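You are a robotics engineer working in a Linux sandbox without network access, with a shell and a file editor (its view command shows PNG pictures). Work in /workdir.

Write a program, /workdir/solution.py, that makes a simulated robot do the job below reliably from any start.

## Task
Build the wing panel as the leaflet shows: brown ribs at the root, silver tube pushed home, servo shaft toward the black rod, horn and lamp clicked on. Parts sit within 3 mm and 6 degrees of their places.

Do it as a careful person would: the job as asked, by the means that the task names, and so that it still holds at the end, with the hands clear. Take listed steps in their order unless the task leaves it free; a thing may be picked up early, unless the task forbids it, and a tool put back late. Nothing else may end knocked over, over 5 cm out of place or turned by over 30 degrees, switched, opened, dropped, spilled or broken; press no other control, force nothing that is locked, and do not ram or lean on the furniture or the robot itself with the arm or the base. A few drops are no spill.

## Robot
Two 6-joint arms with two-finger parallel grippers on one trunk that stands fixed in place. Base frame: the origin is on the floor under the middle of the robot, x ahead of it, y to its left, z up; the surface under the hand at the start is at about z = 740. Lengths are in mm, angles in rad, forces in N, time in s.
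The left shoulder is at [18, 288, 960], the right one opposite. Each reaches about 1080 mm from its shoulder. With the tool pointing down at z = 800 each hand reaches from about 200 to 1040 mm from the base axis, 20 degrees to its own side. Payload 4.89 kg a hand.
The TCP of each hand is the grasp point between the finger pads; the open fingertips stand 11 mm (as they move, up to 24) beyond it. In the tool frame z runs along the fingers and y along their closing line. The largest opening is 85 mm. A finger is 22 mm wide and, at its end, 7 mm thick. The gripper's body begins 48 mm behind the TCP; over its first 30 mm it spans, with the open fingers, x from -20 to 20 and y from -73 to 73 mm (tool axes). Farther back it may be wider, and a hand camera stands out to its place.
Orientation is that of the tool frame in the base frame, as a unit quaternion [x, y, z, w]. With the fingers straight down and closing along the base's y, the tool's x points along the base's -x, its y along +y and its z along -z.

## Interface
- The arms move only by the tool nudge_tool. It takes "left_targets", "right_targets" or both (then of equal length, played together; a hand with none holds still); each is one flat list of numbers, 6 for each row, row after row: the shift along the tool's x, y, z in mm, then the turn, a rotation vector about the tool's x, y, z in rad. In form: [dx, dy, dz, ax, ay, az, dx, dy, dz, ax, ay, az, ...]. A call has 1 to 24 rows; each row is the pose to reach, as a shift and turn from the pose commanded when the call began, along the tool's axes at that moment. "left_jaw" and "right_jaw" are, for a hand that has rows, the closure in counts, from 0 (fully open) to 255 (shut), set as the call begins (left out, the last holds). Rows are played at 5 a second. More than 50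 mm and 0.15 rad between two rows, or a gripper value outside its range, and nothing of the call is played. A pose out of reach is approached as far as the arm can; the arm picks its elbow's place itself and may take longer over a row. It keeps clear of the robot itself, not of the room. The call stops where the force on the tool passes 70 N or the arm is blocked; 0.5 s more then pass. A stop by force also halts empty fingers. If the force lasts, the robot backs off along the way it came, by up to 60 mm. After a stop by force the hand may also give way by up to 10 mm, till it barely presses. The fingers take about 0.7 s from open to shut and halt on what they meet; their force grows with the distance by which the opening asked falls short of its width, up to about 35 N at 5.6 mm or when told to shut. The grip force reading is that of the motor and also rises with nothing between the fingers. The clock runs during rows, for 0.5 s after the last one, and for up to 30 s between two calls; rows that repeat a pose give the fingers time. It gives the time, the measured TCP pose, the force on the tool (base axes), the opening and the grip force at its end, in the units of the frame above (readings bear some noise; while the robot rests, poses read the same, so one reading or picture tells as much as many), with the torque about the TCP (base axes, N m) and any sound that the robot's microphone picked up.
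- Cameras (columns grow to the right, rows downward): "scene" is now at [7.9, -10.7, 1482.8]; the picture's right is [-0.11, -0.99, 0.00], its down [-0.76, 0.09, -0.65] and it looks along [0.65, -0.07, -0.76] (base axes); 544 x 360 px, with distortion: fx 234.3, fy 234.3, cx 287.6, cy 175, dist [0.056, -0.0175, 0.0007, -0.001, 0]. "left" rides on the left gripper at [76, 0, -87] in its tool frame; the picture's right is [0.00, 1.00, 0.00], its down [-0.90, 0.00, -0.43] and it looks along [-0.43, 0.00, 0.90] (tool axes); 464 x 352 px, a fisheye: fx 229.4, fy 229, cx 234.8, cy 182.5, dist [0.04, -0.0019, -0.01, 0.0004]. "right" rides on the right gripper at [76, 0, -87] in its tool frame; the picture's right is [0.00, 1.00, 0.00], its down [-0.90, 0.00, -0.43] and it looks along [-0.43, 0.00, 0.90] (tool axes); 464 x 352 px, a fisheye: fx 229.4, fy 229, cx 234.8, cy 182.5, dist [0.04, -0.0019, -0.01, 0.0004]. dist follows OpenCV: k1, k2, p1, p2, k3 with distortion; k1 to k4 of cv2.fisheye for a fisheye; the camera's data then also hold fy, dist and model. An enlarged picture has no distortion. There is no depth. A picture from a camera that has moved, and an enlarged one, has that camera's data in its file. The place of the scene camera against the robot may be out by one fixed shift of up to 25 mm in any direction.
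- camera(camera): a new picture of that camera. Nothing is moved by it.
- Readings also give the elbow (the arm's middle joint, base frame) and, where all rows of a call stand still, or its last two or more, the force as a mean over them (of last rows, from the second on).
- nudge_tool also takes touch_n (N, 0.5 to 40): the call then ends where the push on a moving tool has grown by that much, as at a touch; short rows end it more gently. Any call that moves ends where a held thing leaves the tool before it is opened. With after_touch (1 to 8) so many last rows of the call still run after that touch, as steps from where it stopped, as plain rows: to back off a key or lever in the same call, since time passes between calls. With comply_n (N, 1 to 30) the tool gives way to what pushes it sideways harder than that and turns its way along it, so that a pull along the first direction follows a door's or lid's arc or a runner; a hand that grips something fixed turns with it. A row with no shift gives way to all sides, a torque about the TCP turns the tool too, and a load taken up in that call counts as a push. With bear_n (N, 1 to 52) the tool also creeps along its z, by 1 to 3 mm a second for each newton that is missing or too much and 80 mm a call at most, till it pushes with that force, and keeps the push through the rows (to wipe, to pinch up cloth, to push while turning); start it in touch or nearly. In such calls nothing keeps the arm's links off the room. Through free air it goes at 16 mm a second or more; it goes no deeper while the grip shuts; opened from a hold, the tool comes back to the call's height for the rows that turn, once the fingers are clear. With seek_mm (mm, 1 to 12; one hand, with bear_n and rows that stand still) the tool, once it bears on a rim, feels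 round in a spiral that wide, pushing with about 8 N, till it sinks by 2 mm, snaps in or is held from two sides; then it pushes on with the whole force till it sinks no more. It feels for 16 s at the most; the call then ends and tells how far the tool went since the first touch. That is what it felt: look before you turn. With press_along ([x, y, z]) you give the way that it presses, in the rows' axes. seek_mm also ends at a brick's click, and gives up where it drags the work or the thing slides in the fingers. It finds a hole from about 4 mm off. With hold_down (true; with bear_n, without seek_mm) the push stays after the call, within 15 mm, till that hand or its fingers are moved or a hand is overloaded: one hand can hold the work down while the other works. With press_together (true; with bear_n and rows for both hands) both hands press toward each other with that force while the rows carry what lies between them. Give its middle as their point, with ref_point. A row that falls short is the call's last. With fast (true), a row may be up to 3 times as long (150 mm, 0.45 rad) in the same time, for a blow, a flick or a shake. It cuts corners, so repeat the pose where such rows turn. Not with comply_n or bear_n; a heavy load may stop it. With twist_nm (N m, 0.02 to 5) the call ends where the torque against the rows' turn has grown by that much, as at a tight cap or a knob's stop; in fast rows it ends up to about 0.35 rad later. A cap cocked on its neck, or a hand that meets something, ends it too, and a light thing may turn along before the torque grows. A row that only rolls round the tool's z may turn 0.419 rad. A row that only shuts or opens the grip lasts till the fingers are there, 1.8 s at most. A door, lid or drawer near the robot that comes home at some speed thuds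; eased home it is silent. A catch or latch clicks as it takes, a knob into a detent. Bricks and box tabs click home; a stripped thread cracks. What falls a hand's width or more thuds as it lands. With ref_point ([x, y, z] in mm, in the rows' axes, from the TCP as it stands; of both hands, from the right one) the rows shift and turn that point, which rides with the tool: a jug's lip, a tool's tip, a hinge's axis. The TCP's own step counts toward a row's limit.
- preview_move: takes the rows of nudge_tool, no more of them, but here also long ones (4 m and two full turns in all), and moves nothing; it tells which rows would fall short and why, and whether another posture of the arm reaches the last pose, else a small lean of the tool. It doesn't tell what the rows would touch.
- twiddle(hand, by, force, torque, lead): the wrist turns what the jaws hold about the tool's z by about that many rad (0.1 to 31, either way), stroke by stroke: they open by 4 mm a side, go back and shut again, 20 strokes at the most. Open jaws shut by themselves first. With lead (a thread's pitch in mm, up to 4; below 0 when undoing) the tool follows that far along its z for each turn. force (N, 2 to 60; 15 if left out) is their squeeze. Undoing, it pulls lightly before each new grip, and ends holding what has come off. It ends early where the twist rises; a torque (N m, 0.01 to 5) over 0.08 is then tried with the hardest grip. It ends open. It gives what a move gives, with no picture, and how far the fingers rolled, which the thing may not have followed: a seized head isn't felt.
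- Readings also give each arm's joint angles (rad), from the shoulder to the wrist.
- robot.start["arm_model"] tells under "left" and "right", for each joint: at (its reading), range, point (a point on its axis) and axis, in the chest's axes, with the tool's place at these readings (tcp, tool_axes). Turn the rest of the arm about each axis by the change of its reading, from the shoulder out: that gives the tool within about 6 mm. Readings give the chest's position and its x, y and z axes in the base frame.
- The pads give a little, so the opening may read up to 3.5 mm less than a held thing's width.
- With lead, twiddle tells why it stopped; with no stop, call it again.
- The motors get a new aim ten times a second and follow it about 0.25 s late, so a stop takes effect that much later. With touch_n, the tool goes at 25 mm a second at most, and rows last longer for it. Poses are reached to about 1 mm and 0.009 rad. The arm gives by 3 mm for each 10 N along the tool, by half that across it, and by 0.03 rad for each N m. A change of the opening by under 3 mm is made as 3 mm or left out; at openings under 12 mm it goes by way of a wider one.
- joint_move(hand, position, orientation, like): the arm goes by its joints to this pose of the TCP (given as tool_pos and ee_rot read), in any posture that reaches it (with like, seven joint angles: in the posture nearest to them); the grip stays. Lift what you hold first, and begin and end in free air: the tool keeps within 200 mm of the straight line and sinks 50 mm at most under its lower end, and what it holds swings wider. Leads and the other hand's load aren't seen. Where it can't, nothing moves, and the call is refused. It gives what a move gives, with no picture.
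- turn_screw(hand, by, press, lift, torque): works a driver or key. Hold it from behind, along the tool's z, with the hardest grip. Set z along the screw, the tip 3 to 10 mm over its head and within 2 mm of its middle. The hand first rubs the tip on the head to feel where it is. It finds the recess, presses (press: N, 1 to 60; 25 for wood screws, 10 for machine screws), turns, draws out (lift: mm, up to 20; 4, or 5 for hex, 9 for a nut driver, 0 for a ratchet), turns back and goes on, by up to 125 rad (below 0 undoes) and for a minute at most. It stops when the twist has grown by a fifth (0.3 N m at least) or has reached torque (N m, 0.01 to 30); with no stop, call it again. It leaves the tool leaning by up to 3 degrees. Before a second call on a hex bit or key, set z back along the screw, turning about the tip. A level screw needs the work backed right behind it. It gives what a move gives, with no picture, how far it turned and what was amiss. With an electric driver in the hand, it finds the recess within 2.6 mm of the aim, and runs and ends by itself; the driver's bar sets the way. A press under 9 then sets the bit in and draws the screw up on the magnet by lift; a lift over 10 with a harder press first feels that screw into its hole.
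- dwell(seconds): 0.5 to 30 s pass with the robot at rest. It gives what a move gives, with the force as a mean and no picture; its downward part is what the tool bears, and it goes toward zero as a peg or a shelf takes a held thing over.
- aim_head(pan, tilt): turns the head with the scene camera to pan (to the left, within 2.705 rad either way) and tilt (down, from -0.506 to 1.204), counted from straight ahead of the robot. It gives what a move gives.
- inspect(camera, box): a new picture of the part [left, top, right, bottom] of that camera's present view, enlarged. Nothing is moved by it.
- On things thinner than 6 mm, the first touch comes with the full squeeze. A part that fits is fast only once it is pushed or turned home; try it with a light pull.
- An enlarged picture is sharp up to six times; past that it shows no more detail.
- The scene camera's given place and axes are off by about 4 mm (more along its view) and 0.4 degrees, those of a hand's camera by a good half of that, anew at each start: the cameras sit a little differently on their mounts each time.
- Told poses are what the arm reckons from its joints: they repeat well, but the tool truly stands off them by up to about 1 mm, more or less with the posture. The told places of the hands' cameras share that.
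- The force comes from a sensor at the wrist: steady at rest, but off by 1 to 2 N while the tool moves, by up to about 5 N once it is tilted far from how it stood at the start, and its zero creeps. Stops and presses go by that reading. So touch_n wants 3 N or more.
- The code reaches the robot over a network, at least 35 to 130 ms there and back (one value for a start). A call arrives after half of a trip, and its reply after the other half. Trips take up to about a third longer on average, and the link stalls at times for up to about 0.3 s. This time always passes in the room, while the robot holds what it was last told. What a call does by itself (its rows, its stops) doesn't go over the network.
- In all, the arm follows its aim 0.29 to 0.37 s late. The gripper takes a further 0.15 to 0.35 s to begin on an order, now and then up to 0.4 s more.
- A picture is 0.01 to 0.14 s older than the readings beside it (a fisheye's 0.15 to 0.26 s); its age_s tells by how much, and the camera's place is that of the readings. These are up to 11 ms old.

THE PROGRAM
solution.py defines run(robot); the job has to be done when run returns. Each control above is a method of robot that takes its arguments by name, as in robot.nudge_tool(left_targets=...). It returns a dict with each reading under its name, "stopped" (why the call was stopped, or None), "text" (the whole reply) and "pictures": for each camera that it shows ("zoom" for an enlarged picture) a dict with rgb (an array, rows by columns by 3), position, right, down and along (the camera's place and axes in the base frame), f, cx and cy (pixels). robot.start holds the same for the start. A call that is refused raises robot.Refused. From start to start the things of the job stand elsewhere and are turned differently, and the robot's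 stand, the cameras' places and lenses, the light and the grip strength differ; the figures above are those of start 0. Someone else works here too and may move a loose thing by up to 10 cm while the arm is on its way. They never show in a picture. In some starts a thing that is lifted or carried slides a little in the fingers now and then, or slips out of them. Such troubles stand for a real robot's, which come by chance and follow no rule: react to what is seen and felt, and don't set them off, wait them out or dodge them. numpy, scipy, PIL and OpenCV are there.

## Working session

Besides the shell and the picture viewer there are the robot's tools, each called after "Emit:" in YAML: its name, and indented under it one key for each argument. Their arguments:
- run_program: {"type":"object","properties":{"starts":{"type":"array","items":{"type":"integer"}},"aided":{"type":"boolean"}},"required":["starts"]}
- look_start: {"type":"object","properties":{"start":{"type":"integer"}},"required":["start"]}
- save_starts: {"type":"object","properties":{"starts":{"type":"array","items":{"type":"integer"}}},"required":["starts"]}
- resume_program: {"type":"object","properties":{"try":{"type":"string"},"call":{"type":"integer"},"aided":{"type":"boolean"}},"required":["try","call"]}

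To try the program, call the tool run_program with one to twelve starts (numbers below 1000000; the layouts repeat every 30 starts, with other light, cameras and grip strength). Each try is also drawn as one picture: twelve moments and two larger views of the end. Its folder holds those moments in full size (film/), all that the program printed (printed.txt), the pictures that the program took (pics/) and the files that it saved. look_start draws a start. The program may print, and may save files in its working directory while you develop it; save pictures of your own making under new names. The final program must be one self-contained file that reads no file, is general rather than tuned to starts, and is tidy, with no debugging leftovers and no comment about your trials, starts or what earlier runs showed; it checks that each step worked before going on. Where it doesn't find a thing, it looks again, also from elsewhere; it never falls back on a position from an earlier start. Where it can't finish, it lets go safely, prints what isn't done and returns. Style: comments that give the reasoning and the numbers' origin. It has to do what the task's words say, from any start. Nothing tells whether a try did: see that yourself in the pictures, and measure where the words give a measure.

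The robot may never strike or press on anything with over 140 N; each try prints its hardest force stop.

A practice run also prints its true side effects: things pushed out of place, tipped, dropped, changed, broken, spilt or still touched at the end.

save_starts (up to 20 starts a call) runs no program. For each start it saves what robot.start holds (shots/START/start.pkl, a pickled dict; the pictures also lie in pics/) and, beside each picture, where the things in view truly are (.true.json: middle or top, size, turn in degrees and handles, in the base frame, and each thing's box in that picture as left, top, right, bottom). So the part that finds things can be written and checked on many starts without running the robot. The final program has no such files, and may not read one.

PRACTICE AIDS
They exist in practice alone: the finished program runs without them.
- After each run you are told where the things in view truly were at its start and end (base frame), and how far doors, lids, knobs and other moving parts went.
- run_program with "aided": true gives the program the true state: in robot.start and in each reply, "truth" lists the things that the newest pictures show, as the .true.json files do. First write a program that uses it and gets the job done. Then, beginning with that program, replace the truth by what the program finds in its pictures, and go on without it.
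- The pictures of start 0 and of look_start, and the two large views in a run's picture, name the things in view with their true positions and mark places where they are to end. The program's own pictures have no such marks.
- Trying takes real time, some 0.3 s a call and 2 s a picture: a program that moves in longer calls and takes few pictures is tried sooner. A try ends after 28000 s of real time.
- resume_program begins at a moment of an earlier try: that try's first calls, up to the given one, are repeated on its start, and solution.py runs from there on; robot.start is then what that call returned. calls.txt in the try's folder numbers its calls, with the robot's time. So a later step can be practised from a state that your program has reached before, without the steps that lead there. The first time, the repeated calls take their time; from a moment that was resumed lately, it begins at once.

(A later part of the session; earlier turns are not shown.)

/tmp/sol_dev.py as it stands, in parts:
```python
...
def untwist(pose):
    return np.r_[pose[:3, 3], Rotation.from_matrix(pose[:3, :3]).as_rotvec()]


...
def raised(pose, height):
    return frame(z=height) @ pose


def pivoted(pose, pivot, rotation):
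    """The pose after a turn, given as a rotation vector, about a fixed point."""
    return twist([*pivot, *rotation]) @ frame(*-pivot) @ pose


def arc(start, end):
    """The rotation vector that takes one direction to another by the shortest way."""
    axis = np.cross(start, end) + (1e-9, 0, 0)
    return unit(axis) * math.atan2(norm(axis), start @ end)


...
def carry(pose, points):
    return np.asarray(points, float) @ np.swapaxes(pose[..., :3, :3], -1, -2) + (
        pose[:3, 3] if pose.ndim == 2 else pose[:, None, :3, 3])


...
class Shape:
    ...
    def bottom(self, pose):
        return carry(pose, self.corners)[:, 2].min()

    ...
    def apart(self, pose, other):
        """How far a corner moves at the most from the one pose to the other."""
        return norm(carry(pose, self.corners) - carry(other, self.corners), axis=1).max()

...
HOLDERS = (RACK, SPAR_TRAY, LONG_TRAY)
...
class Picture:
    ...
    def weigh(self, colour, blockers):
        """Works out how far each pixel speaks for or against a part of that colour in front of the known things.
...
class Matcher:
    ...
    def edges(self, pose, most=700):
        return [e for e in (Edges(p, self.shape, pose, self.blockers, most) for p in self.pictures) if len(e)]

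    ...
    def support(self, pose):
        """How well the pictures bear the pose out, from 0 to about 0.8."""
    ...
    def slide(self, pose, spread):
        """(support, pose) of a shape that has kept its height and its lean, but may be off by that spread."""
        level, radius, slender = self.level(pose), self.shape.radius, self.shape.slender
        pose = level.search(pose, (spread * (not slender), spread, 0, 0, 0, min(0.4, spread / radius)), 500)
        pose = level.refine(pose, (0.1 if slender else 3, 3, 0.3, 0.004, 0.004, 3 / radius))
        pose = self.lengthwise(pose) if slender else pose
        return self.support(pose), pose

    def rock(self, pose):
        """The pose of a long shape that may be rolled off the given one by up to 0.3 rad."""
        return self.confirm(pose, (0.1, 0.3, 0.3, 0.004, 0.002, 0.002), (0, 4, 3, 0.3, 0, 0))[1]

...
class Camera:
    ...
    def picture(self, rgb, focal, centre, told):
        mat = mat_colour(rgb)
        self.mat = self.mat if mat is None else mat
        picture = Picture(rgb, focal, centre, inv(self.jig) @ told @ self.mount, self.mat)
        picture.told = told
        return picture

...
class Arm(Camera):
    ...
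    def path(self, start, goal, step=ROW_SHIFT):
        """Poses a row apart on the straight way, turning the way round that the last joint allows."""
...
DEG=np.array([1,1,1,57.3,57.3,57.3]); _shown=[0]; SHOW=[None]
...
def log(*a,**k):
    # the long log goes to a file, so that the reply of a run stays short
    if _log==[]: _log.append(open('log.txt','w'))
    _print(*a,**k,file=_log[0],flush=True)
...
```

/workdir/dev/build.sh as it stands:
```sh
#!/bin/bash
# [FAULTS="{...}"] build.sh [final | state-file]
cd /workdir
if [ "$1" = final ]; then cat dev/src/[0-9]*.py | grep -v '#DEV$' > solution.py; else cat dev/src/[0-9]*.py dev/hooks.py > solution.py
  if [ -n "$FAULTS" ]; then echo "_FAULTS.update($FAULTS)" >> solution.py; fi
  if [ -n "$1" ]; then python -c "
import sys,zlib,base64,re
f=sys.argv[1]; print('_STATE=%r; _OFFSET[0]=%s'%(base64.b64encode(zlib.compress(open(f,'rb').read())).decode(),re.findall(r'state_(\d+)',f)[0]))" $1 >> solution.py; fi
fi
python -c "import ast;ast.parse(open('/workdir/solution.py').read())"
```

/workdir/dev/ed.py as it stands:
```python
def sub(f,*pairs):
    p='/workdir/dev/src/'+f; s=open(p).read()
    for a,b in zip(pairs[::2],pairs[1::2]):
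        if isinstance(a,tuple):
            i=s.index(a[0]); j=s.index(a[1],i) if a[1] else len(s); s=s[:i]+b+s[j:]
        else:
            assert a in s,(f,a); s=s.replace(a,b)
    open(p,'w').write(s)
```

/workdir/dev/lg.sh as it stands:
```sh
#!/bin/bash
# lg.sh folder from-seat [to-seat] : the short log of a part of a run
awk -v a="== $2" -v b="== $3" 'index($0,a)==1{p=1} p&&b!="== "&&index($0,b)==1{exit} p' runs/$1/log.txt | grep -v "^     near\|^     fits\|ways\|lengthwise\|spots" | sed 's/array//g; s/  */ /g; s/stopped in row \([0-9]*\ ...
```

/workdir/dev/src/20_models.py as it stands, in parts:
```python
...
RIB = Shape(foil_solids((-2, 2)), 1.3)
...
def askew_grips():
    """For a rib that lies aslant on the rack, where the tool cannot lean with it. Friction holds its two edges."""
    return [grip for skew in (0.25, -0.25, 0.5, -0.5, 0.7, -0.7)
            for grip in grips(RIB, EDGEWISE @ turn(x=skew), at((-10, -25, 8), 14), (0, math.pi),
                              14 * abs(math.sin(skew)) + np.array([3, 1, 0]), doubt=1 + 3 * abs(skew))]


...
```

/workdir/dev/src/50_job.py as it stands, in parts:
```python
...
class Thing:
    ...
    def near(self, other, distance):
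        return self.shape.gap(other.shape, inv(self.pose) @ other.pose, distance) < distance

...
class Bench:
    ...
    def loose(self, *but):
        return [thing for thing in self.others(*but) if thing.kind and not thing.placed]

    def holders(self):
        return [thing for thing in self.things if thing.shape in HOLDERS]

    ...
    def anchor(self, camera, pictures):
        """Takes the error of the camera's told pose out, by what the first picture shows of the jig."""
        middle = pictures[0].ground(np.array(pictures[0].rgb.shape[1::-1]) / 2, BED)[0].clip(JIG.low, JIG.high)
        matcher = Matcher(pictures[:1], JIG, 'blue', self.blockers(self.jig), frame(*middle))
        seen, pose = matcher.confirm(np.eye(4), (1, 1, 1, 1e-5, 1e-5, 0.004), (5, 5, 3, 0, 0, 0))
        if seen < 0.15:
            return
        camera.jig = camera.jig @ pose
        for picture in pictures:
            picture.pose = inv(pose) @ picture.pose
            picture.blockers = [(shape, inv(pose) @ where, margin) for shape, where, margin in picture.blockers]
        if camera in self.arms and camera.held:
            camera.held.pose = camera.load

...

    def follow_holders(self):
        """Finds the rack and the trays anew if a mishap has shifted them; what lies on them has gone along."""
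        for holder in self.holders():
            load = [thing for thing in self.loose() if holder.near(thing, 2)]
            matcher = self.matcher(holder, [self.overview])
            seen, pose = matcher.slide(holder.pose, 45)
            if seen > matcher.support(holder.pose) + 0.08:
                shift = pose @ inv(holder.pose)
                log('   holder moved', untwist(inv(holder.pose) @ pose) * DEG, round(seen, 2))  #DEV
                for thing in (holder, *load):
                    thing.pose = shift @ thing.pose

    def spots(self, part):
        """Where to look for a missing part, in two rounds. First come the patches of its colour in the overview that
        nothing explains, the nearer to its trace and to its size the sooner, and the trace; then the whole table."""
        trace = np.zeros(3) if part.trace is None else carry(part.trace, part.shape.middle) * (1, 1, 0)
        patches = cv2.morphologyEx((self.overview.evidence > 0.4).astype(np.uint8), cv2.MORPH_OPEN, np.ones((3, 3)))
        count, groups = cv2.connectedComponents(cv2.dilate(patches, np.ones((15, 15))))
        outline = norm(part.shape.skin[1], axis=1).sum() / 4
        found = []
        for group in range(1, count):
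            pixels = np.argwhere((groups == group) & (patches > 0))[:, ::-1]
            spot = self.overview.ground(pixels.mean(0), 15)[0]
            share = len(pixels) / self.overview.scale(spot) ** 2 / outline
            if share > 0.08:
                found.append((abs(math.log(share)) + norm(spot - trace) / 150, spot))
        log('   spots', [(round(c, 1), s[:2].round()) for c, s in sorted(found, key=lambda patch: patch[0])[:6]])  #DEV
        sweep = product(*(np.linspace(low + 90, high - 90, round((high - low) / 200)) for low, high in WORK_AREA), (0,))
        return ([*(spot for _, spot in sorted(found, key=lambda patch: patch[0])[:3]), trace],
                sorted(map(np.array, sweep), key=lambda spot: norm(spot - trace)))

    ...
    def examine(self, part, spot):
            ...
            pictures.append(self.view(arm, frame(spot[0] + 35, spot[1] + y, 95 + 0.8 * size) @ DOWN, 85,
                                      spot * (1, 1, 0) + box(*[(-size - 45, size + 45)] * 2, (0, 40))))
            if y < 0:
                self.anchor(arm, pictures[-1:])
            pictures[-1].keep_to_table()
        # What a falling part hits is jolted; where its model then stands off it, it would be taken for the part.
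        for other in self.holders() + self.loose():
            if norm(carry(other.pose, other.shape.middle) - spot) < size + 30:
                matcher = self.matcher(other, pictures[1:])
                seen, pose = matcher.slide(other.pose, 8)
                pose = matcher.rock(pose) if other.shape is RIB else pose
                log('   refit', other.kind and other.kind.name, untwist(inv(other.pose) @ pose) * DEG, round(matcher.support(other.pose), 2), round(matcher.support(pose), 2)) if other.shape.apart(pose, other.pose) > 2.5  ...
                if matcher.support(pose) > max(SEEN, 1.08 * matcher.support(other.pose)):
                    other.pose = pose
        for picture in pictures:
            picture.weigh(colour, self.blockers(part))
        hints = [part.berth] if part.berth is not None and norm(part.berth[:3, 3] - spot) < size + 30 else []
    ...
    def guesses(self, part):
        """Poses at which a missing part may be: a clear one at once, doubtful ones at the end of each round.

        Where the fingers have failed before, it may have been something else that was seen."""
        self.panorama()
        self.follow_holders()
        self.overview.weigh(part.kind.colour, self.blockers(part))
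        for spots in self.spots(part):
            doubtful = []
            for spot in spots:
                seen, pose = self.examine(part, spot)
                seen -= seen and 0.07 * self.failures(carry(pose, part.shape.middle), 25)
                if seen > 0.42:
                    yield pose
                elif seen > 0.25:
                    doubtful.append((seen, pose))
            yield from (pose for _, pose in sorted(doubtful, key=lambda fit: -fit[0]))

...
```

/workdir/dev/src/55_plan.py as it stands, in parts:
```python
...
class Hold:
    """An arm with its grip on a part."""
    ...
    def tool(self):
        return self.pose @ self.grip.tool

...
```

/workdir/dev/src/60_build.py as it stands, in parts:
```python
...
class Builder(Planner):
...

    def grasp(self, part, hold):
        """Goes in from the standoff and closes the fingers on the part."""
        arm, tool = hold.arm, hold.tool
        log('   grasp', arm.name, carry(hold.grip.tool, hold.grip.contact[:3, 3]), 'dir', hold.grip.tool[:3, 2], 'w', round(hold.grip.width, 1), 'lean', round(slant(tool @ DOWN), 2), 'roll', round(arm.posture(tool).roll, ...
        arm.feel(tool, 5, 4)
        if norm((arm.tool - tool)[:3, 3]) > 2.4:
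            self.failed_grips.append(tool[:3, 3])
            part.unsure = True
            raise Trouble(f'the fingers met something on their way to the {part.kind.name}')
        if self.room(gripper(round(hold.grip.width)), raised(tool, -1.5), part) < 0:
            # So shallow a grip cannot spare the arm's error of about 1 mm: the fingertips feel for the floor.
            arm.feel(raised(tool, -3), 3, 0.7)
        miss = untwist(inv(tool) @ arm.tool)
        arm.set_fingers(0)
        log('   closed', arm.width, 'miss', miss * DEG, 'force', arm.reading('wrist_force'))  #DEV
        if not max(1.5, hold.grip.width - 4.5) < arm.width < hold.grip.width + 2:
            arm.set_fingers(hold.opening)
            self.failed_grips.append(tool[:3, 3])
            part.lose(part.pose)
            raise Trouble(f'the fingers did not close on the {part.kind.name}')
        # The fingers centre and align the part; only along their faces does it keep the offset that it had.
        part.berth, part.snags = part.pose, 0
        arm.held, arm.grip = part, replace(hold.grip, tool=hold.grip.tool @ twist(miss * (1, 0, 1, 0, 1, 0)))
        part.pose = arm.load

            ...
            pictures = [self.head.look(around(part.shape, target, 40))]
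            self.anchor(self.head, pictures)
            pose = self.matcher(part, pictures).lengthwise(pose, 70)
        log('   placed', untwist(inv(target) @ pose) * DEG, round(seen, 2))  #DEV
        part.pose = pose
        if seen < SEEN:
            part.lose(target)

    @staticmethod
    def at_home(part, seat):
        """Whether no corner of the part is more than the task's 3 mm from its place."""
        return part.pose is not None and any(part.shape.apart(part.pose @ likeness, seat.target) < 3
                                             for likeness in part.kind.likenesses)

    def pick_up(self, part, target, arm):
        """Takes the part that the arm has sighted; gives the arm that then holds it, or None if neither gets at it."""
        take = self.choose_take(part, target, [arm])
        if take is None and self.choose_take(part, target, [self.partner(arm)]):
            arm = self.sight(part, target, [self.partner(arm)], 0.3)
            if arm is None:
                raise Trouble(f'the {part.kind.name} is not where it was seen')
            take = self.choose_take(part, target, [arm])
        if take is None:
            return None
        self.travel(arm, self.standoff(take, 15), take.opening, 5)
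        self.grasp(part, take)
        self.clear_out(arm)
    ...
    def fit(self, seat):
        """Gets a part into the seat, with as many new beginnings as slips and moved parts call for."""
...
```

```bash
cd /workdir; dev/lg.sh 034_start5 "rib 3" "zzz" | cut -c1-150 | head -50
```

```text
== rib 3 call 0 t 304.1
 discover [60. -570. 15.] 0.53 (([76.21, -572.25, 14.38]), ([0.91, 0.41, 0.]), ([0.37, -0.81, 0.46])) call 16
 sight [0.2 0.16 0.08 0.03 -0.01 0.03] 0.51
 make room ('balsa rib', ([60.28, -555.81, 5.96]))
 sight [0.06 0.04 0.15 -0.01 -0. 0.04] 0.76
 grasp right [0. 0. 19.] dir [0. 0. -1.] w 4.0 lean 0.0 roll 0.43 cost 0.3 call 27
 closed 4.0 miss [0.07 -0.34 0.04 -0. 0.02 -0.11] force [-0.2, -0.5, 0.3]
 lay down [190. -560. 0. 0. 0. 90.01] call 31
 discover [62. -578. 15.] 0.54 (([76.15, -572.21, 14.37]), ([0.91, 0.41, -0.]), ([0.37, -0.81, 0.46])) call 56
 sight [0.26 0.01 0.19 -0.01 0.01 0.04] 0.55
 grasp right [-25. 0. 14.] dir [-0. -0.88 -0.48] w 26.5 lean 0.02 roll 0.48 cost 5.9 call 63
 closed 4.0 miss [0.32 -0.15 0.89 0.2 0.02 0.06] force [-0.5, -0.7, 0.6]
rib 3: the fingers did not close on the brown rib
 refit balsa rib [0.42 -0.88 0.96 10.36 -0.07 -0.4] 0.28 0.56
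 discover [66. -577. 15.] 0.42 (([77.49, -571.71, 19.99]), ([0.91, 0.41, -0.]), ([0.01, -0. , 1.])) call 86
 sight [-1.12 -0.12 0.12 -0.07 -0.06 0.01] 0.59
 grasp right [0. 0. 19.] dir [0. 0. -1.] w 4.0 lean 0.01 roll 0.45 cost 0.1 call 93
 closed 4.0 miss [0.06 -0.46 -0.38 0.16 -0.15 0.17] force [-1.2, -0.3, -0.2]
 held [0.24 -0.17 0.12 0.06 0.05 -0.09] 0.58 call 103
 feel [0. 0.] [0.15 -0.12 0.18 0.2 0.05 -0.12] [-0.4, -0.3, 0.8] stop
 placed [-0.09 0.13 0.1 0.04 0.09 -0.13] 0.58
== rib 4 call 110 t 505.1
== rib 5 call 110 t 505.1
== rib 6 call 110 t 505.1
== rib 7 call 110 t 505.1
== wing tip call 110 t 505.1
== front top spar call 110 t 505.1
== rear top spar call 110 t 505.1
== trailing edge call 110 t 505.1
== black rod call 110 t 505.1
== silver tube call 110 t 505.1
== servo mount call 110 t 505.1
== servo call 110 t 505.1
== lamp call 110 t 505.1
== horn call 110 t 505.1
Not done: lower spar, rib 4, rib 5, rib 6, rib 7, wing tip, front top spar, rear top spar, trailing edge, black rod, silver tube, servo
OFF: ['rib 3 [0.2, 45.8, 0.4]']
```

```bash
cd /workdir; python - <<'E'
import sys; sys.path.insert(0,'dev')
from ed import sub
sub('60_build.py','''        if not max(1.5, hold.grip.width - 4.5) < arm.width < hold.grip.width + 2:
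''','''        if part.shape is RIB and abs(arm.width - 4) < 1 and 0.2 < abs(hold.grip.tool[1, 1]) < 0.9:
            hold = self.stood_up(hold)
        if not max(1.5, hold.grip.width - 4.5) < arm.width < hold.grip.width + 2:
''','''    def grasp(self, part, hold):
''','''    @staticmethod
    def stood_up(hold):
        """The hold on a rib that was taken askew and has stood up on its lower edge as the fingers closed."""
        across = hold.tool[:3, 1] * np.sign(hold.grip.tool[1, 1])
        pose = pivoted(hold.pose, carry(hold.pose, RIB.middle), arc(hold.pose[:3, 1], across))
        pose = raised(pose, RIB.bottom(hold.pose) - RIB.bottom(pose))
        log('   stood up', untwist(pose) * DEG)  #DEV
        return Hold(hold.arm, replace(hold.grip, tool=inv(pose) @ hold.tool, width=4, fitting=True), pose)

    def grasp(self, part, hold):
''')
sub('20_models.py','''where the tool cannot lean with it. Friction holds its two edges."""''','''where the tool cannot lean with it: the fingers go round both edges."""''')
E
FAULTS="{'limit':500,'only':['rib 3']}" dev/build.sh runs/033_start5/state_186.pkl
```

```text
(no output)
```

Emit:
resume_program:
  try: "033_start5"
  call: 186

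```text
start 5: the program ran to its end; ended at 460 s after 86 calls; force stops 0; side effects: none; picture: runs/035_start5/film.png
truly, at the start (base frame, mm): spruce spar middle [487.0, 120.0, 757.0], turned -90.0 degrees; spruce spar middle [521.0, 120.0, 757.0], turned -90.0 degrees; spruce spar middle [555.0, 119.0, 757.0], turned -90.0 degrees; plywood rib middle [740.0, -319.0, 759.0], turned -66.0 degrees; plywood rib middle [703.0, -237.0, 759.0], turned -66.0 degrees; plywood rib middle [765.0, -373.0, 759.0], turned -66.0 degrees; balsa rib middle [691.0, -209.0, 759.0], turned -66.0 degrees; balsa rib middle [728.0, -291.0, 759.0], turned -66.0 degrees; balsa rib middle [753.0, -346.0, 759.0], turned -66.0 degrees; balsa rib middle [716.0, -264.0, 759.0], turned -66.0 degrees; white wing tip middle [539.0, -311.0, 757.0], turned 5.0 degrees; carbon rod middle [753.0, 447.0, 757.0], turned 4.0 degrees; aluminium joiner tube middle [756.0, 411.0, 758.0], turned 4.0 degrees; trailing edge strip middle [751.0, 490.0, 756.0], turned 4.0 degrees; servo mount middle [840.0, 352.0, 747.0], turned -113.0 degrees; aileron servo middle [556.0, 358.0, 757.0], turned 26.0 degrees
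truly, at the end (base frame, mm): spruce spar middle [487.0, 120.0, 757.0], turned -90.0 degrees; spruce spar middle [521.0, 120.0, 757.0], turned -90.0 degrees; spruce spar middle [555.0, 119.0, 757.0], turned -90.0 degrees; plywood rib middle [693.0, 175.0, 784.0], turned -90.0 degrees; plywood rib middle [693.0, 265.0, 784.0], turned -90.0 degrees; plywood rib middle [693.0, 220.0, 784.0], turned -90.0 degrees; balsa rib middle [692.0, -212.0, 759.0], turned -66.0 degrees; balsa rib middle [857.0, -295.0, 754.0], turned 0.0 degrees; balsa rib middle [755.0, -348.0, 759.0], turned -66.0 degrees; balsa rib middle [716.0, -264.0, 759.0], turned -66.0 degrees; white wing tip middle [539.0, -311.0, 757.0], turned 5.0 degrees; carbon rod middle [753.0, 447.0, 757.0], turned 4.0 degrees; aluminium joiner tube middle [756.0, 411.0, 758.0], turned 4.0 degrees; trailing edge strip middle [751.0, 490.0, 756.0], turned 4.0 degrees; servo mount middle [840.0, 352.0, 747.0], turned -113.0 degrees; aileron servo middle [556.0, 358.0, 757.0], turned 26.0 degrees
OFF: ['rib 3 [0.2, 45.8, 0.4]']
```

```bash
cd /workdir; dev/lg.sh 035_start5 "rib 3" "rib 4" | cut -c1-150 | tail -n +9| head -50; FAULTS="{'limit':500,'only':['rib 3','rib 4','rib 5','rib 6','rib 7']}" dev/build.sh runs/033_start13/state_219.pkl
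```

```text
 discover [62. -578. 15.] 0.54 (([76.18, -572.17, 14.29]), ([0.91, 0.41, 0.]), ([0.37, -0.81, 0.46])) call 56
 sight [0.15 -0.02 0.23 -0.02 0.01 0.02] 0.55
 grasp right [-25. 0. 14.] dir [-0. -0.88 -0.48] w 26.5 lean 0.02 roll 0.48 cost 6.0 call 63
 closed 4.0 miss [-0.34 0.05 0.84 -0.03 -0.02 -0.06] force [-0.4, -0.5, 2.2]
 stood up [76.3 -572.04 6.19 1.14 0.22 24.42]
 held [0.64 -0.3 -0.1 -0.02 -0.06 -0.01] 0.56 call 75
 feel [0. 0.] [0.47 -0.34 0.72 -0.11 -0.08 -0.18] [-0.5, -0.6, 1.0] stop
 placed [0.35 0.04 0.08 0.05 0.12 -0.2] 0.59
```

Emit:
resume_program:
  try: "033_start13"
  call: 219

```text
start 13: the program ran to its end; ended at 947 s after 399 calls; force stops 0; side effects: none; picture: runs/036_start13/film.png
truly, at the start (base frame, mm): spruce spar middle [439.0, 96.0, 757.0], turned -91.0 degrees; spruce spar middle [473.0, 96.0, 757.0], turned -91.0 degrees; spruce spar middle [507.0, 95.0, 757.0], turned -91.0 degrees; plywood rib middle [757.0, -304.0, 759.0], turned -106.0 degrees; plywood rib middle [781.0, -218.0, 759.0], turned -106.0 degrees; plywood rib middle [740.0, -362.0, 759.0], turned -106.0 degrees; balsa rib middle [790.0, -189.0, 759.0], turned -106.0 degrees; balsa rib middle [765.0, -275.0, 759.0], turned -106.0 degrees; balsa rib middle [749.0, -333.0, 759.0], turned -106.0 degrees; balsa rib middle [773.0, -247.0, 759.0], turned -106.0 degrees; white wing tip middle [516.0, -192.0, 757.0], turned 23.0 degrees; carbon rod middle [609.0, 510.0, 757.0], turned 6.0 degrees; aluminium joiner tube middle [613.0, 475.0, 758.0], turned 6.0 degrees; trailing edge strip middle [605.0, 553.0, 756.0], turned 6.0 degrees; servo mount middle [497.0, 398.0, 747.0], turned 165.0 degrees; aileron servo middle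 [560.0, 315.0, 757.0], turned -79.0 degrees
truly, at the end (base frame, mm): spruce spar middle [439.0, 96.0, 757.0], turned -91.0 degrees; spruce spar middle [473.0, 96.0, 757.0], turned -91.0 degrees; spruce spar middle [507.0, 95.0, 757.0], turned -91.0 degrees; plywood rib middle [642.0, 175.0, 784.0], turned -90.0 degrees; plywood rib middle [642.0, 265.0, 784.0], turned -90.0 degrees; plywood rib middle [643.0, 220.0, 784.0], turned -90.0 degrees; balsa rib middle [643.0, 130.0, 784.0], turned -90.0 degrees; balsa rib middle [643.0, 15.0, 784.0], turned -90.0 degrees; balsa rib middle [642.0, 85.0, 784.0], turned -90.0 degrees; balsa rib middle [642.0, -25.0, 784.0], turned -90.0 degrees; white wing tip middle [516.0, -192.0, 757.0], turned 23.0 degrees; carbon rod middle [609.0, 510.0, 757.0], turned 6.0 degrees; aluminium joiner tube middle [613.0, 475.0, 758.0], turned 6.0 degrees; trailing edge strip middle [605.0, 553.0, 756.0], turned 6.0 degrees; servo mount middle [497.0, 398.0, 747.0], turned 165.0 degrees; aileron servo middle [560.0, 315.0, 757.0], turned -79.0 degrees
rib 3: the fingers did not close on the balsa rib
rib 3: the fingers did not close on the brown rib
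OFF: ['rib 3 [0.9, 45.4, -0.4]', 'rib 4 [146.8, -318.6, -25.4]', 'rib 5 [146.6, -273.6, -25.4]', 'rib 6 [146.5, -203.6, -25.3]', 'rib 7 [146.4, -163.6, -25.3]']
```

```bash
cd /workdir; dev/lg.sh 036_start13 "rib 3" "wing tip" | cut -c1-150 | grep -v "held\|feel\|placed"| head -70
```

```text
== rib 3 call 0 t 328.2
 holder moved [4.05 -0.05 0.15 0.03 -0.14 -0.03] 0.36
 refit balsa rib [-3.85 -0.65 0.38 0.19 0.06 0.02] 0.58 0.66
 refit balsa rib [-4.09 0.17 -0.38 -0.09 0.05 0.11] 0.34 0.45
 refit balsa rib [-3.95 0.09 -0.43 0.02 -0.01 0.07] 0.55 0.67
 refit balsa rib [-3.34 -0.03 -0.68 0.08 -0.01 0.06] 0.61 0.73
 discover [125. -519. 15.] 0.27 (([143.31, -517.84, 14.12]), ([-0.98, 0.21, -0.]), ([-0., 0., 1.])) call 22
 discover [177. -462. 15.] 0.4 (([136.01, -510.97, 17.77]), ([0.98, -0.21, 0.02]), ([0.1 , 0.55, 0.83])) call 30
 discover [-126. -187. 15.] 0.3 (([-171.56, -159.6 , 13.82]), ([0.02, 1. , 0.]), ([0., -0., 1.])) call 40
 discover [136. -511. 0.] 0.39 (([135.96, -510.96, 19.22]), ([0.98, -0.21, 0.05]), ([0.08, 0.59, 0.8])) call 50
 sight [0.85 -3.42 -2.28 0.03 1.2 -1.77] 0.43
 make room ('balsa rib', ([155.86, -513.5 , 6.69]))
 sight [0.05 -0.68 0.04 -0.21 0.04 0.03] 0.76
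 grasp right [40. 0. 19.] dir [-0.2 0. -0.98] w 4.0 lean 0.34 roll -0.43 cost 3.9 call 61
 closed 8.0 miss [-0.01 0.24 -0.48 -0.18 -0.2 -0.16] force [-1.0, -1.3, 0.9]
rib 3: the fingers did not close on the balsa rib
 holder moved [-1.38 3.75 0.16 0.01 0.02 -0.02] 0.37
 refit None [1.62 -1.5 0.4 0.13 -0.02 0.3] 0.27 0.35
 refit balsa rib [1.6 -1.69 0.01 -0. 0.02 0.19] 0.36 0.68
 refit balsa rib [1.94 -1.71 0.08 -0.05 0.03 0.19] 0.22 0.63
 discover [132. -515. 15.] 0.46 (([136.36, -515.25, 14.67]), ([0.97, -0.25, 0.]), ([0.21, 0.84, 0.51])) call 89
 sight [0.48 -0.02 -0.09 0.07 -0.12 -0.04] 0.44
 make room ('balsa rib', ([148.54, -540.43, 6.23]))
 sight [-0. -0.12 0.14 0.01 -0. 0.02] 0.82
 grasp right [0. 0. 19.] dir [0. 0. -1.] w 4.0 lean 0.0 roll -0.29 cost 0.3 call 100
 closed 4.0 miss [-0. -0.13 0.18 -0.12 0.18 0.13] force [0.1, -0.8, -0.3]
 lay down [220. -650. 0. 0. 0. 45.] call 104
 holder moved [-2.16 1.54 0.15 -0.06 0.04 -0.26] 0.37
 refit None [2.29 -1.48 0.28 0.08 0.02 0.28] 0.27 0.36
 refit balsa rib [1.91 -1.48 0.08 0.16 -0.02 0.29] 0.41 0.66
 refit balsa rib [2.63 -1.48 0.27 -0.02 0.02 0.26] 0.25 0.63
 discover [131. -514. 15.] 0.47 (([136.43, -515.33, 14.78]), ([0.97, -0.25, 0.]), ([0.22, 0.84, 0.51])) call 135
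 sight [0.73 0.11 0.77 -0. 0.01 -0.1] 0.51
 grasp right [-58. 0. 10.] dir [0. 1. -0.] w 26.9 lean 0.53 roll -0.15 cost 7.5 call 142
 closed 0.0 miss [-0.01 0.5 -0.59 0.06 0.03 0.18] force [0.2, 0.8, -0.1]
rib 3: the fingers did not close on the brown rib
 holder moved [-3.04 7.72 0.14 -0.06 0.08 -2.02] 0.36
 refit None [2.4 -1.6 0.21 -0.03 -0.04 0.36] 0.24 0.35
 refit balsa rib [1.72 -1.9 -0.03 0.15 -0.06 0.39] 0.32 0.64
 refit balsa rib [3.03 -2.19 -0.07 -0.04 -0.09 0.5] 0.21 0.64
 discover [138. -499. 15.] 0.45 (([138.11, -507.95, 14.36]), ([0.95, -0.31, 0.]), ([0.27, 0.85, 0.46])) call 170
 sight [0.63 0.08 0.61 0.01 0.07 -0.1] 0.49
 grasp right [-58. 0. 10.] dir [0. 1. -0.] w 26.9 lean 0.48 roll -0.25 cost 6.8 call 177
 closed 26.4 miss [0.1 -0.18 -0.21 0.09 0.08 -0.12] force [0.9, 0.9, 0.6]
 meeting [1.66 0.54 -0.8 2.44 0.37 -3.43] 0.51
 grasp left [0. 0. 19.] dir [0. 0. -1.] w 4.0 lean 0.74 roll 0.83 cost 0.3 call 194
 closed 4.0 miss [-0.23 0.12 0.09 0.09 -0.02 0.15] force [-0.3, 0.0, -1.0]
== rib 4 call 215 t 693.6
 sight [4.21 1.25 0.07 -0.09 -0.01 -0.82] 0.6
 grasp right [0. 0. 19.] dir [0. 0. -1.] w 4.0 lean 0.0 roll -0.45 cost 0.1 call 224
 closed 4.0 miss [-0.11 -0.02 -0.12 0.11 0.04 -0.2] force [-0.1, -0.9, -0.2]
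== rib 5 call 241 t 727.5
 sight [-2.49 1.78 0.05 0.18 0.07 -1.01] 0.58
 grasp right [0. 0. 19.] dir [0. 0. -1.] w 4.0 lean 0.0 roll -0.26 cost 0.0 call 248
 closed 4.0 miss [-0.08 -0.04 0.37 -0.13 -0.2 0.07] force [-0.2, -0.4, -0.2]
== rib 6 call 283 t 777.5
 holder moved [-0.64 2.58 0.18 -0.04 0.01 -1.16] 0.36
 discover [210. -653. 15.] 0.7 (([218.34, -647.42, 15.14]), ([0.71, 0.71, -0.]), ([0., -0., 1.])) call 305
 sight [-1.35 0.26 -0.14 -0.03 0.03 0.02] 0.84
 grasp right [0. 0. 19.] dir [0. 0. -1.] w 4.0 lean 0.0 roll 0.91 cost 0.1 call 312
 closed 4.0 miss [-0.51 -0.19 0.33 -0.11 -0.01 -0.01] force [-0.1, -0.5, 0.4]
== rib 7 call 329 t 852.0
 refit None [2.61 -0.34 -0.53 0.19 -0.04 0.36] 0.27 0.35
 discover [153. -491. 15.] 0.72 (([164.65, -492.82, 15.75]), ([0.95, -0.31, 0.01]), ([0.31, 0.94, 0.14])) call 351
 sight [0.14 0.07 0.17 -0.02 0.06 -0.03] 0.76
 grasp right [-25. 0. 10.] dir [0. 1. -0.] w 28.0 lean 0.14 roll -0.37 cost 1.5 call 358
 closed 27.9 miss [0.31 0.21 -0.19 -0.13 0.08 0.07] force [-0.1, -0.2, -0.1]
 meeting [-0.37 -0.66 0.05 -6.91 -0.05 0.51] 0.53
 grasp left [25. 0. 19.] dir [0. 0. -1.] w 4.0 lean 0.91 roll 0.03 cost 1.2 call 374
 closed 4.0 miss [0.01 -0.27 0.43 0.1 -0.15 0.01] force [-0.1, 0.3, -1.5]
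```

```bash
cd /workdir; python - <<'E'
import sys; sys.path.insert(0,'dev')
from ed import sub
sub('50_job.py',('''    def follow_holders(self):''','''    def spots('''),
'''    def refit(self, thing, pictures, spread):
        """Follows a thing that a mishap may have shifted by up to the spread; a holder takes its load along."""
        load = [part for part in self.loose() if thing.shape in HOLDERS and thing.near(part, 2)]
        matcher = self.matcher(thing, pictures)
        _, pose = matcher.slide(thing.pose, spread)
        pose = matcher.rock(pose) if thing.shape is RIB else pose
        # The wider the search, the coarser its pictures and the better the best chance fit.
        if (matcher.support(pose) > max(0.25, matcher.support(thing.pose) + spread / 500)
                and thing.shape.apart(pose, thing.pose) > spread / 6):
            shift = pose @ inv(thing.pose)
            log('   refit', thing.kind and thing.kind.name, untwist(inv(thing.pose) @ pose) * DEG, round(matcher.support(thing.pose), 2), round(matcher.support(pose), 2)) if thing.shape.apart(pose, thing.pose) > 2.5 else 0  #DEV
            for moved in (thing, *load):
                moved.pose = shift @ moved.pose

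''',('''                matcher = self.matcher(other, pictures[1:])''','''        for picture in pictures:
            picture.weigh('''),'''                self.refit(other, pictures[1:], 8)
''','''        self.follow_holders()
''','''        for holder in self.holders():
            self.refit(holder, [self.overview], 45)
''')
E
FAULTS="{'all':1,'seed':6,'early':5,'share':0.9,'rows':18,'limit':450,'times':(1,),'only':['rib 1','rib 2','rib 3','rib 4','rib 5','rib 6']}" dev/build.sh
```

```text
(no output)
```

Emit:
run_program:
  starts: [3,7,12,16]
  aided: true

```text
start 3: the program ran to its end; ended at 576 s after 388 calls; force stops 0; side effects: none; picture: runs/037_start3/film.png
truly, at the start (base frame, mm): spruce spar middle [494.0, 50.0, 757.0], turned -90.0 degrees; spruce spar middle [528.0, 50.0, 757.0], turned -90.0 degrees; spruce spar middle [562.0, 50.0, 757.0], turned -90.0 degrees; plywood rib middle [729.0, -324.0, 759.0], turned -99.0 degrees; plywood rib middle [744.0, -235.0, 759.0], turned -99.0 degrees; plywood rib middle [720.0, -383.0, 759.0], turned -99.0 degrees; balsa rib middle [749.0, -205.0, 759.0], turned -99.0 degrees; balsa rib middle [734.0, -294.0, 759.0], turned -99.0 degrees; balsa rib middle [724.0, -353.0, 759.0], turned -99.0 degrees; balsa rib middle [739.0, -265.0, 759.0], turned -99.0 degrees; white wing tip middle [555.0, -314.0, 757.0], turned 37.0 degrees; carbon rod middle [657.0, 462.0, 757.0], turned 19.0 degrees; aluminium joiner tube middle [669.0, 429.0, 758.0], turned 19.0 degrees; trailing edge strip middle [643.0, 503.0, 756.0], turned 19.0 degrees; servo mount middle [771.0, 295.0, 747.0], turned -117.0 degrees; aileron servo middle [609.0, 281.0, 757.0], turned -113.0 degrees
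truly, at the end (base frame, mm): spruce spar middle [494.0, 50.0, 757.0], turned -90.0 degrees; spruce spar middle [528.0, 50.0, 757.0], turned -90.0 degrees; spruce spar middle [562.0, 50.0, 757.0], turned -90.0 degrees; plywood rib middle [693.0, 170.0, 784.0], turned -90.0 degrees; plywood rib middle [693.0, 215.0, 784.0], turned -90.0 degrees; plywood rib middle [693.0, 125.0, 784.0], turned -90.0 degrees; balsa rib middle [693.0, 80.0, 784.0], turned -90.0 degrees; balsa rib middle [693.0, -35.0, 784.0], turned -90.0 degrees; balsa rib middle [725.0, -353.0, 759.0], turned -99.0 degrees; balsa rib middle [693.0, 35.0, 784.0], turned -90.0 degrees; white wing tip middle [555.0, -314.0, 757.0], turned 37.0 degrees; carbon rod middle [657.0, 462.0, 757.0], turned 19.0 degrees; aluminium joiner tube middle [669.0, 429.0, 758.0], turned 19.0 degrees; trailing edge strip middle [643.0, 503.0, 756.0], turned 19.0 degrees; servo mount middle [771.0, 295.0, 747.0], turned -117.0 degrees; aileron servo middle [609.0, 281.0, 757.0], turned -113.0 degrees
rib 1: the brown rib slipped out of the fingers
rib 2: the brown rib slipped out of the fingers
rib 3: the brown rib slipped out of the fingers
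rib 4: the balsa rib slipped out of the fingers
rib 5: the balsa rib slipped out of the fingers
rib 6: the balsa rib slipped out of the fingers
OFF: []

start 7: the program ran to its end; ended at 1443 s after 727 calls; force stops 0; side effects: none; picture: runs/037_start7/film.png
truly, at the start (base frame, mm): spruce spar middle [490.0, -26.0, 757.0], turned -95.0 degrees; spruce spar middle [523.0, -28.0, 757.0], turned -95.0 degrees; spruce spar middle [557.0, -31.0, 757.0], turned -95.0 degrees; plywood rib middle [832.0, -376.0, 759.0], turned -91.0 degrees; plywood rib middle [834.0, -286.0, 759.0], turned -91.0 degrees; plywood rib middle [831.0, -436.0, 759.0], turned -91.0 degrees; balsa rib middle [834.0, -256.0, 759.0], turned -91.0 degrees; balsa rib middle [833.0, -346.0, 759.0], turned -91.0 degrees; balsa rib middle [832.0, -406.0, 759.0], turned -91.0 degrees; balsa rib middle [833.0, -316.0, 759.0], turned -91.0 degrees; white wing tip middle [634.0, -368.0, 757.0], turned 144.0 degrees; carbon rod middle [705.0, 423.0, 757.0], turned 4.0 degrees; aluminium joiner tube middle [708.0, 388.0, 758.0], turned 4.0 degrees; trailing edge strip middle [703.0, 467.0, 756.0], turned 4.0 degrees; servo mount middle [754.0, 276.0, 747.0], turned -30.0 degrees; aileron servo middle [666.0, 252.0, 757.0], turned -19.0 degrees
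truly, at the end (base frame, mm): spruce spar middle [490.0, -26.0, 757.0], turned -95.0 degrees; spruce spar middle [523.0, -28.0, 757.0], turned -95.0 degrees; spruce spar middle [557.0, -31.0, 757.0], turned -95.0 degrees; plywood rib middle [836.0, -288.0, 763.0], turned -95.0 degrees; plywood rib middle [693.0, 120.0, 784.0], turned -90.0 degrees; plywood rib middle [693.0, 165.0, 784.0], turned -90.0 degrees; balsa rib middle [843.0, -226.0, 759.0], turned -94.0 degrees; balsa rib middle [839.0, -311.0, 760.0], turned -93.0 degrees; balsa rib middle [834.0, -376.0, 759.0], turned -93.0 degrees; balsa rib middle [840.0, -283.0, 759.0], turned -93.0 degrees; white wing tip middle [634.0, -368.0, 757.0], turned 144.0 degrees; carbon rod middle [705.0, 423.0, 757.0], turned 4.0 degrees; aluminium joiner tube middle [708.0, 388.0, 758.0], turned 4.0 degrees; trailing edge strip middle [703.0, 467.0, 756.0], turned 4.0 degrees; servo mount middle [754.0, 276.0, 747.0], turned -30.0 degrees; aileron servo middle [666.0, 252.0, 757.0], turned -19.0 degrees
rib 1: the brown rib slipped out of the fingers
rib 1: the brown rib slipped out of the fingers
rib 1: the brown rib slipped out of the fingers
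rib 3: the balsa rib slipped out of the fingers
rib 3: the fingers met something on their way to the brown rib
rib 3: the fingers met something on their way to the brown rib
rib 3: the fingers met something on their way to the brown rib
rib 3: the fingers met something on their way to the brown rib
rib 3: the fingers met something on their way to the brown rib
rib 3: the fingers met something on their way to the brown rib
rib 3: the fingers met something on their way to the brown rib
rib 3: the fingers met something on their way to the brown rib
FAILED rib 3 
given up
OFF: []

start 12: the program ran to its end; ended at 972 s after 575 calls; force stops 0; side effects: none; picture: runs/037_start12/film.png
truly, at the start (base frame, mm): spruce spar middle [580.0, 79.0, 757.0], turned -87.0 degrees; spruce spar middle [614.0, 81.0, 757.0], turned -87.0 degrees; spruce spar middle [647.0, 83.0, 757.0], turned -87.0 degrees; plywood rib middle [854.0, -291.0, 759.0], turned -86.0 degrees; plywood rib middle [847.0, -201.0, 759.0], turned -86.0 degrees; plywood rib middle [858.0, -351.0, 759.0], turned -86.0 degrees; balsa rib middle [844.0, -172.0, 759.0], turned -86.0 degrees; balsa rib middle [851.0, -261.0, 759.0], turned -86.0 degrees; balsa rib middle [856.0, -321.0, 759.0], turned -86.0 degrees; balsa rib middle [849.0, -231.0, 759.0], turned -86.0 degrees; white wing tip middle [679.0, -232.0, 757.0], turned -10.0 degrees; carbon rod middle [811.0, 450.0, 757.0], turned 10.0 degrees; aluminium joiner tube middle [818.0, 415.0, 758.0], turned 10.0 degrees; trailing edge strip middle [803.0, 493.0, 756.0], turned 10.0 degrees; servo mount middle [726.0, 573.0, 747.0], turned -87.0 degrees; aileron servo middle [605.0, 350.0, 757.0], turned -68.0 degrees
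truly, at the end (base frame, mm): spruce spar middle [580.0, 79.0, 757.0], turned -87.0 degrees; spruce spar middle [614.0, 81.0, 757.0], turned -87.0 degrees; spruce spar middle [647.0, 83.0, 757.0], turned -87.0 degrees; plywood rib middle [793.0, 221.0, 784.0], turned -90.0 degrees; plywood rib middle [793.0, 265.0, 784.0], turned -90.0 degrees; plywood rib middle [790.0, 175.0, 784.0], turned -90.0 degrees; balsa rib middle [793.0, 131.0, 784.0], turned -90.0 degrees; balsa rib middle [793.0, 15.0, 784.0], turned -90.0 degrees; balsa rib middle [855.0, -322.0, 759.0], turned -86.0 degrees; balsa rib middle [794.0, 85.0, 784.0], turned -90.0 degrees; white wing tip middle [679.0, -232.0, 757.0], turned -10.0 degrees; carbon rod middle [811.0, 450.0, 757.0], turned 10.0 degrees; aluminium joiner tube middle [818.0, 415.0, 758.0], turned 10.0 degrees; trailing edge strip middle [803.0, 493.0, 756.0], turned 10.0 degrees; servo mount middle [726.0, 573.0, 747.0], turned -87.0 degrees; aileron servo middle [605.0, 350.0, 757.0], turned -68.0 degrees
rib 1: the brown rib slipped out of the fingers
rib 2: the brown rib slipped out of the fingers
rib 3: the brown rib slipped out of the fingers
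rib 4: the balsa rib slipped out of the fingers
rib 4: the rib 4 does not go home
rib 5: the balsa rib slipped out of the fingers
rib 6: the balsa rib slipped out of the fingers
OFF: ['rib 3 [-4.2, -0.7, 0.7]']

start 16: the program ran to its end; ended at 704 s after 498 calls; force stops 0; side effects: none; picture: runs/037_start16/film.png
truly, at the start (base frame, mm): spruce spar middle [389.0, 75.0, 757.0], turned -94.0 degrees; spruce spar middle [423.0, 73.0, 757.0], turned -94.0 degrees; spruce spar middle [457.0, 70.0, 757.0], turned -94.0 degrees; plywood rib middle [636.0, -327.0, 759.0], turned -89.0 degrees; plywood rib middle [634.0, -237.0, 759.0], turned -89.0 degrees; plywood rib middle [638.0, -387.0, 759.0], turned -89.0 degrees; balsa rib middle [633.0, -207.0, 759.0], turned -89.0 degrees; balsa rib middle [636.0, -297.0, 759.0], turned -89.0 degrees; balsa rib middle [637.0, -357.0, 759.0], turned -89.0 degrees; balsa rib middle [635.0, -267.0, 759.0], turned -89.0 degrees; white wing tip middle [459.0, -305.0, 757.0], turned 44.0 degrees; carbon rod middle [670.0, 427.0, 757.0], turned 14.0 degrees; aluminium joiner tube middle [679.0, 392.0, 758.0], turned 14.0 degrees; trailing edge strip middle [660.0, 469.0, 756.0], turned 14.0 degrees; servo mount middle [796.0, 262.0, 747.0], turned 26.0 degrees; aileron servo middle [567.0, 306.0, 757.0], turned 91.0 degrees
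truly, at the end (base frame, mm): spruce spar middle [389.0, 75.0, 757.0], turned -94.0 degrees; spruce spar middle [423.0, 73.0, 757.0], turned -94.0 degrees; spruce spar middle [457.0, 70.0, 757.0], turned -94.0 degrees; plywood rib middle [592.0, 170.0, 784.0], turned -90.0 degrees; plywood rib middle [593.0, 215.0, 784.0], turned -90.0 degrees; plywood rib middle [593.0, 125.0, 784.0], turned -90.0 degrees; balsa rib middle [593.0, 80.0, 784.0], turned -90.0 degrees; balsa rib middle [594.0, -35.0, 784.0], turned -90.0 degrees; balsa rib middle [637.0, -357.0, 759.0], turned -88.0 degrees; balsa rib middle [593.0, 35.0, 784.0], turned -90.0 degrees; white wing tip middle [459.0, -305.0, 757.0], turned 44.0 degrees; carbon rod middle [670.0, 427.0, 757.0], turned 14.0 degrees; aluminium joiner tube middle [679.0, 392.0, 758.0], turned 14.0 degrees; trailing edge strip middle [660.0, 469.0, 756.0], turned 14.0 degrees; servo mount middle [796.0, 262.0, 747.0], turned 26.0 degrees; aileron servo middle [567.0, 306.0, 757.0], turned 91.0 degrees
rib 1: the brown rib slipped out of the fingers
rib 2: the brown rib slipped out of the fingers
rib 2: the brown rib slipped out of the fingers
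rib 3: the brown rib slipped out of the fingers
rib 4: the balsa rib slipped out of the fingers
rib 5: the balsa rib slipped out of the fingers
rib 6: the balsa rib slipped out of the fingers
OFF: []
```

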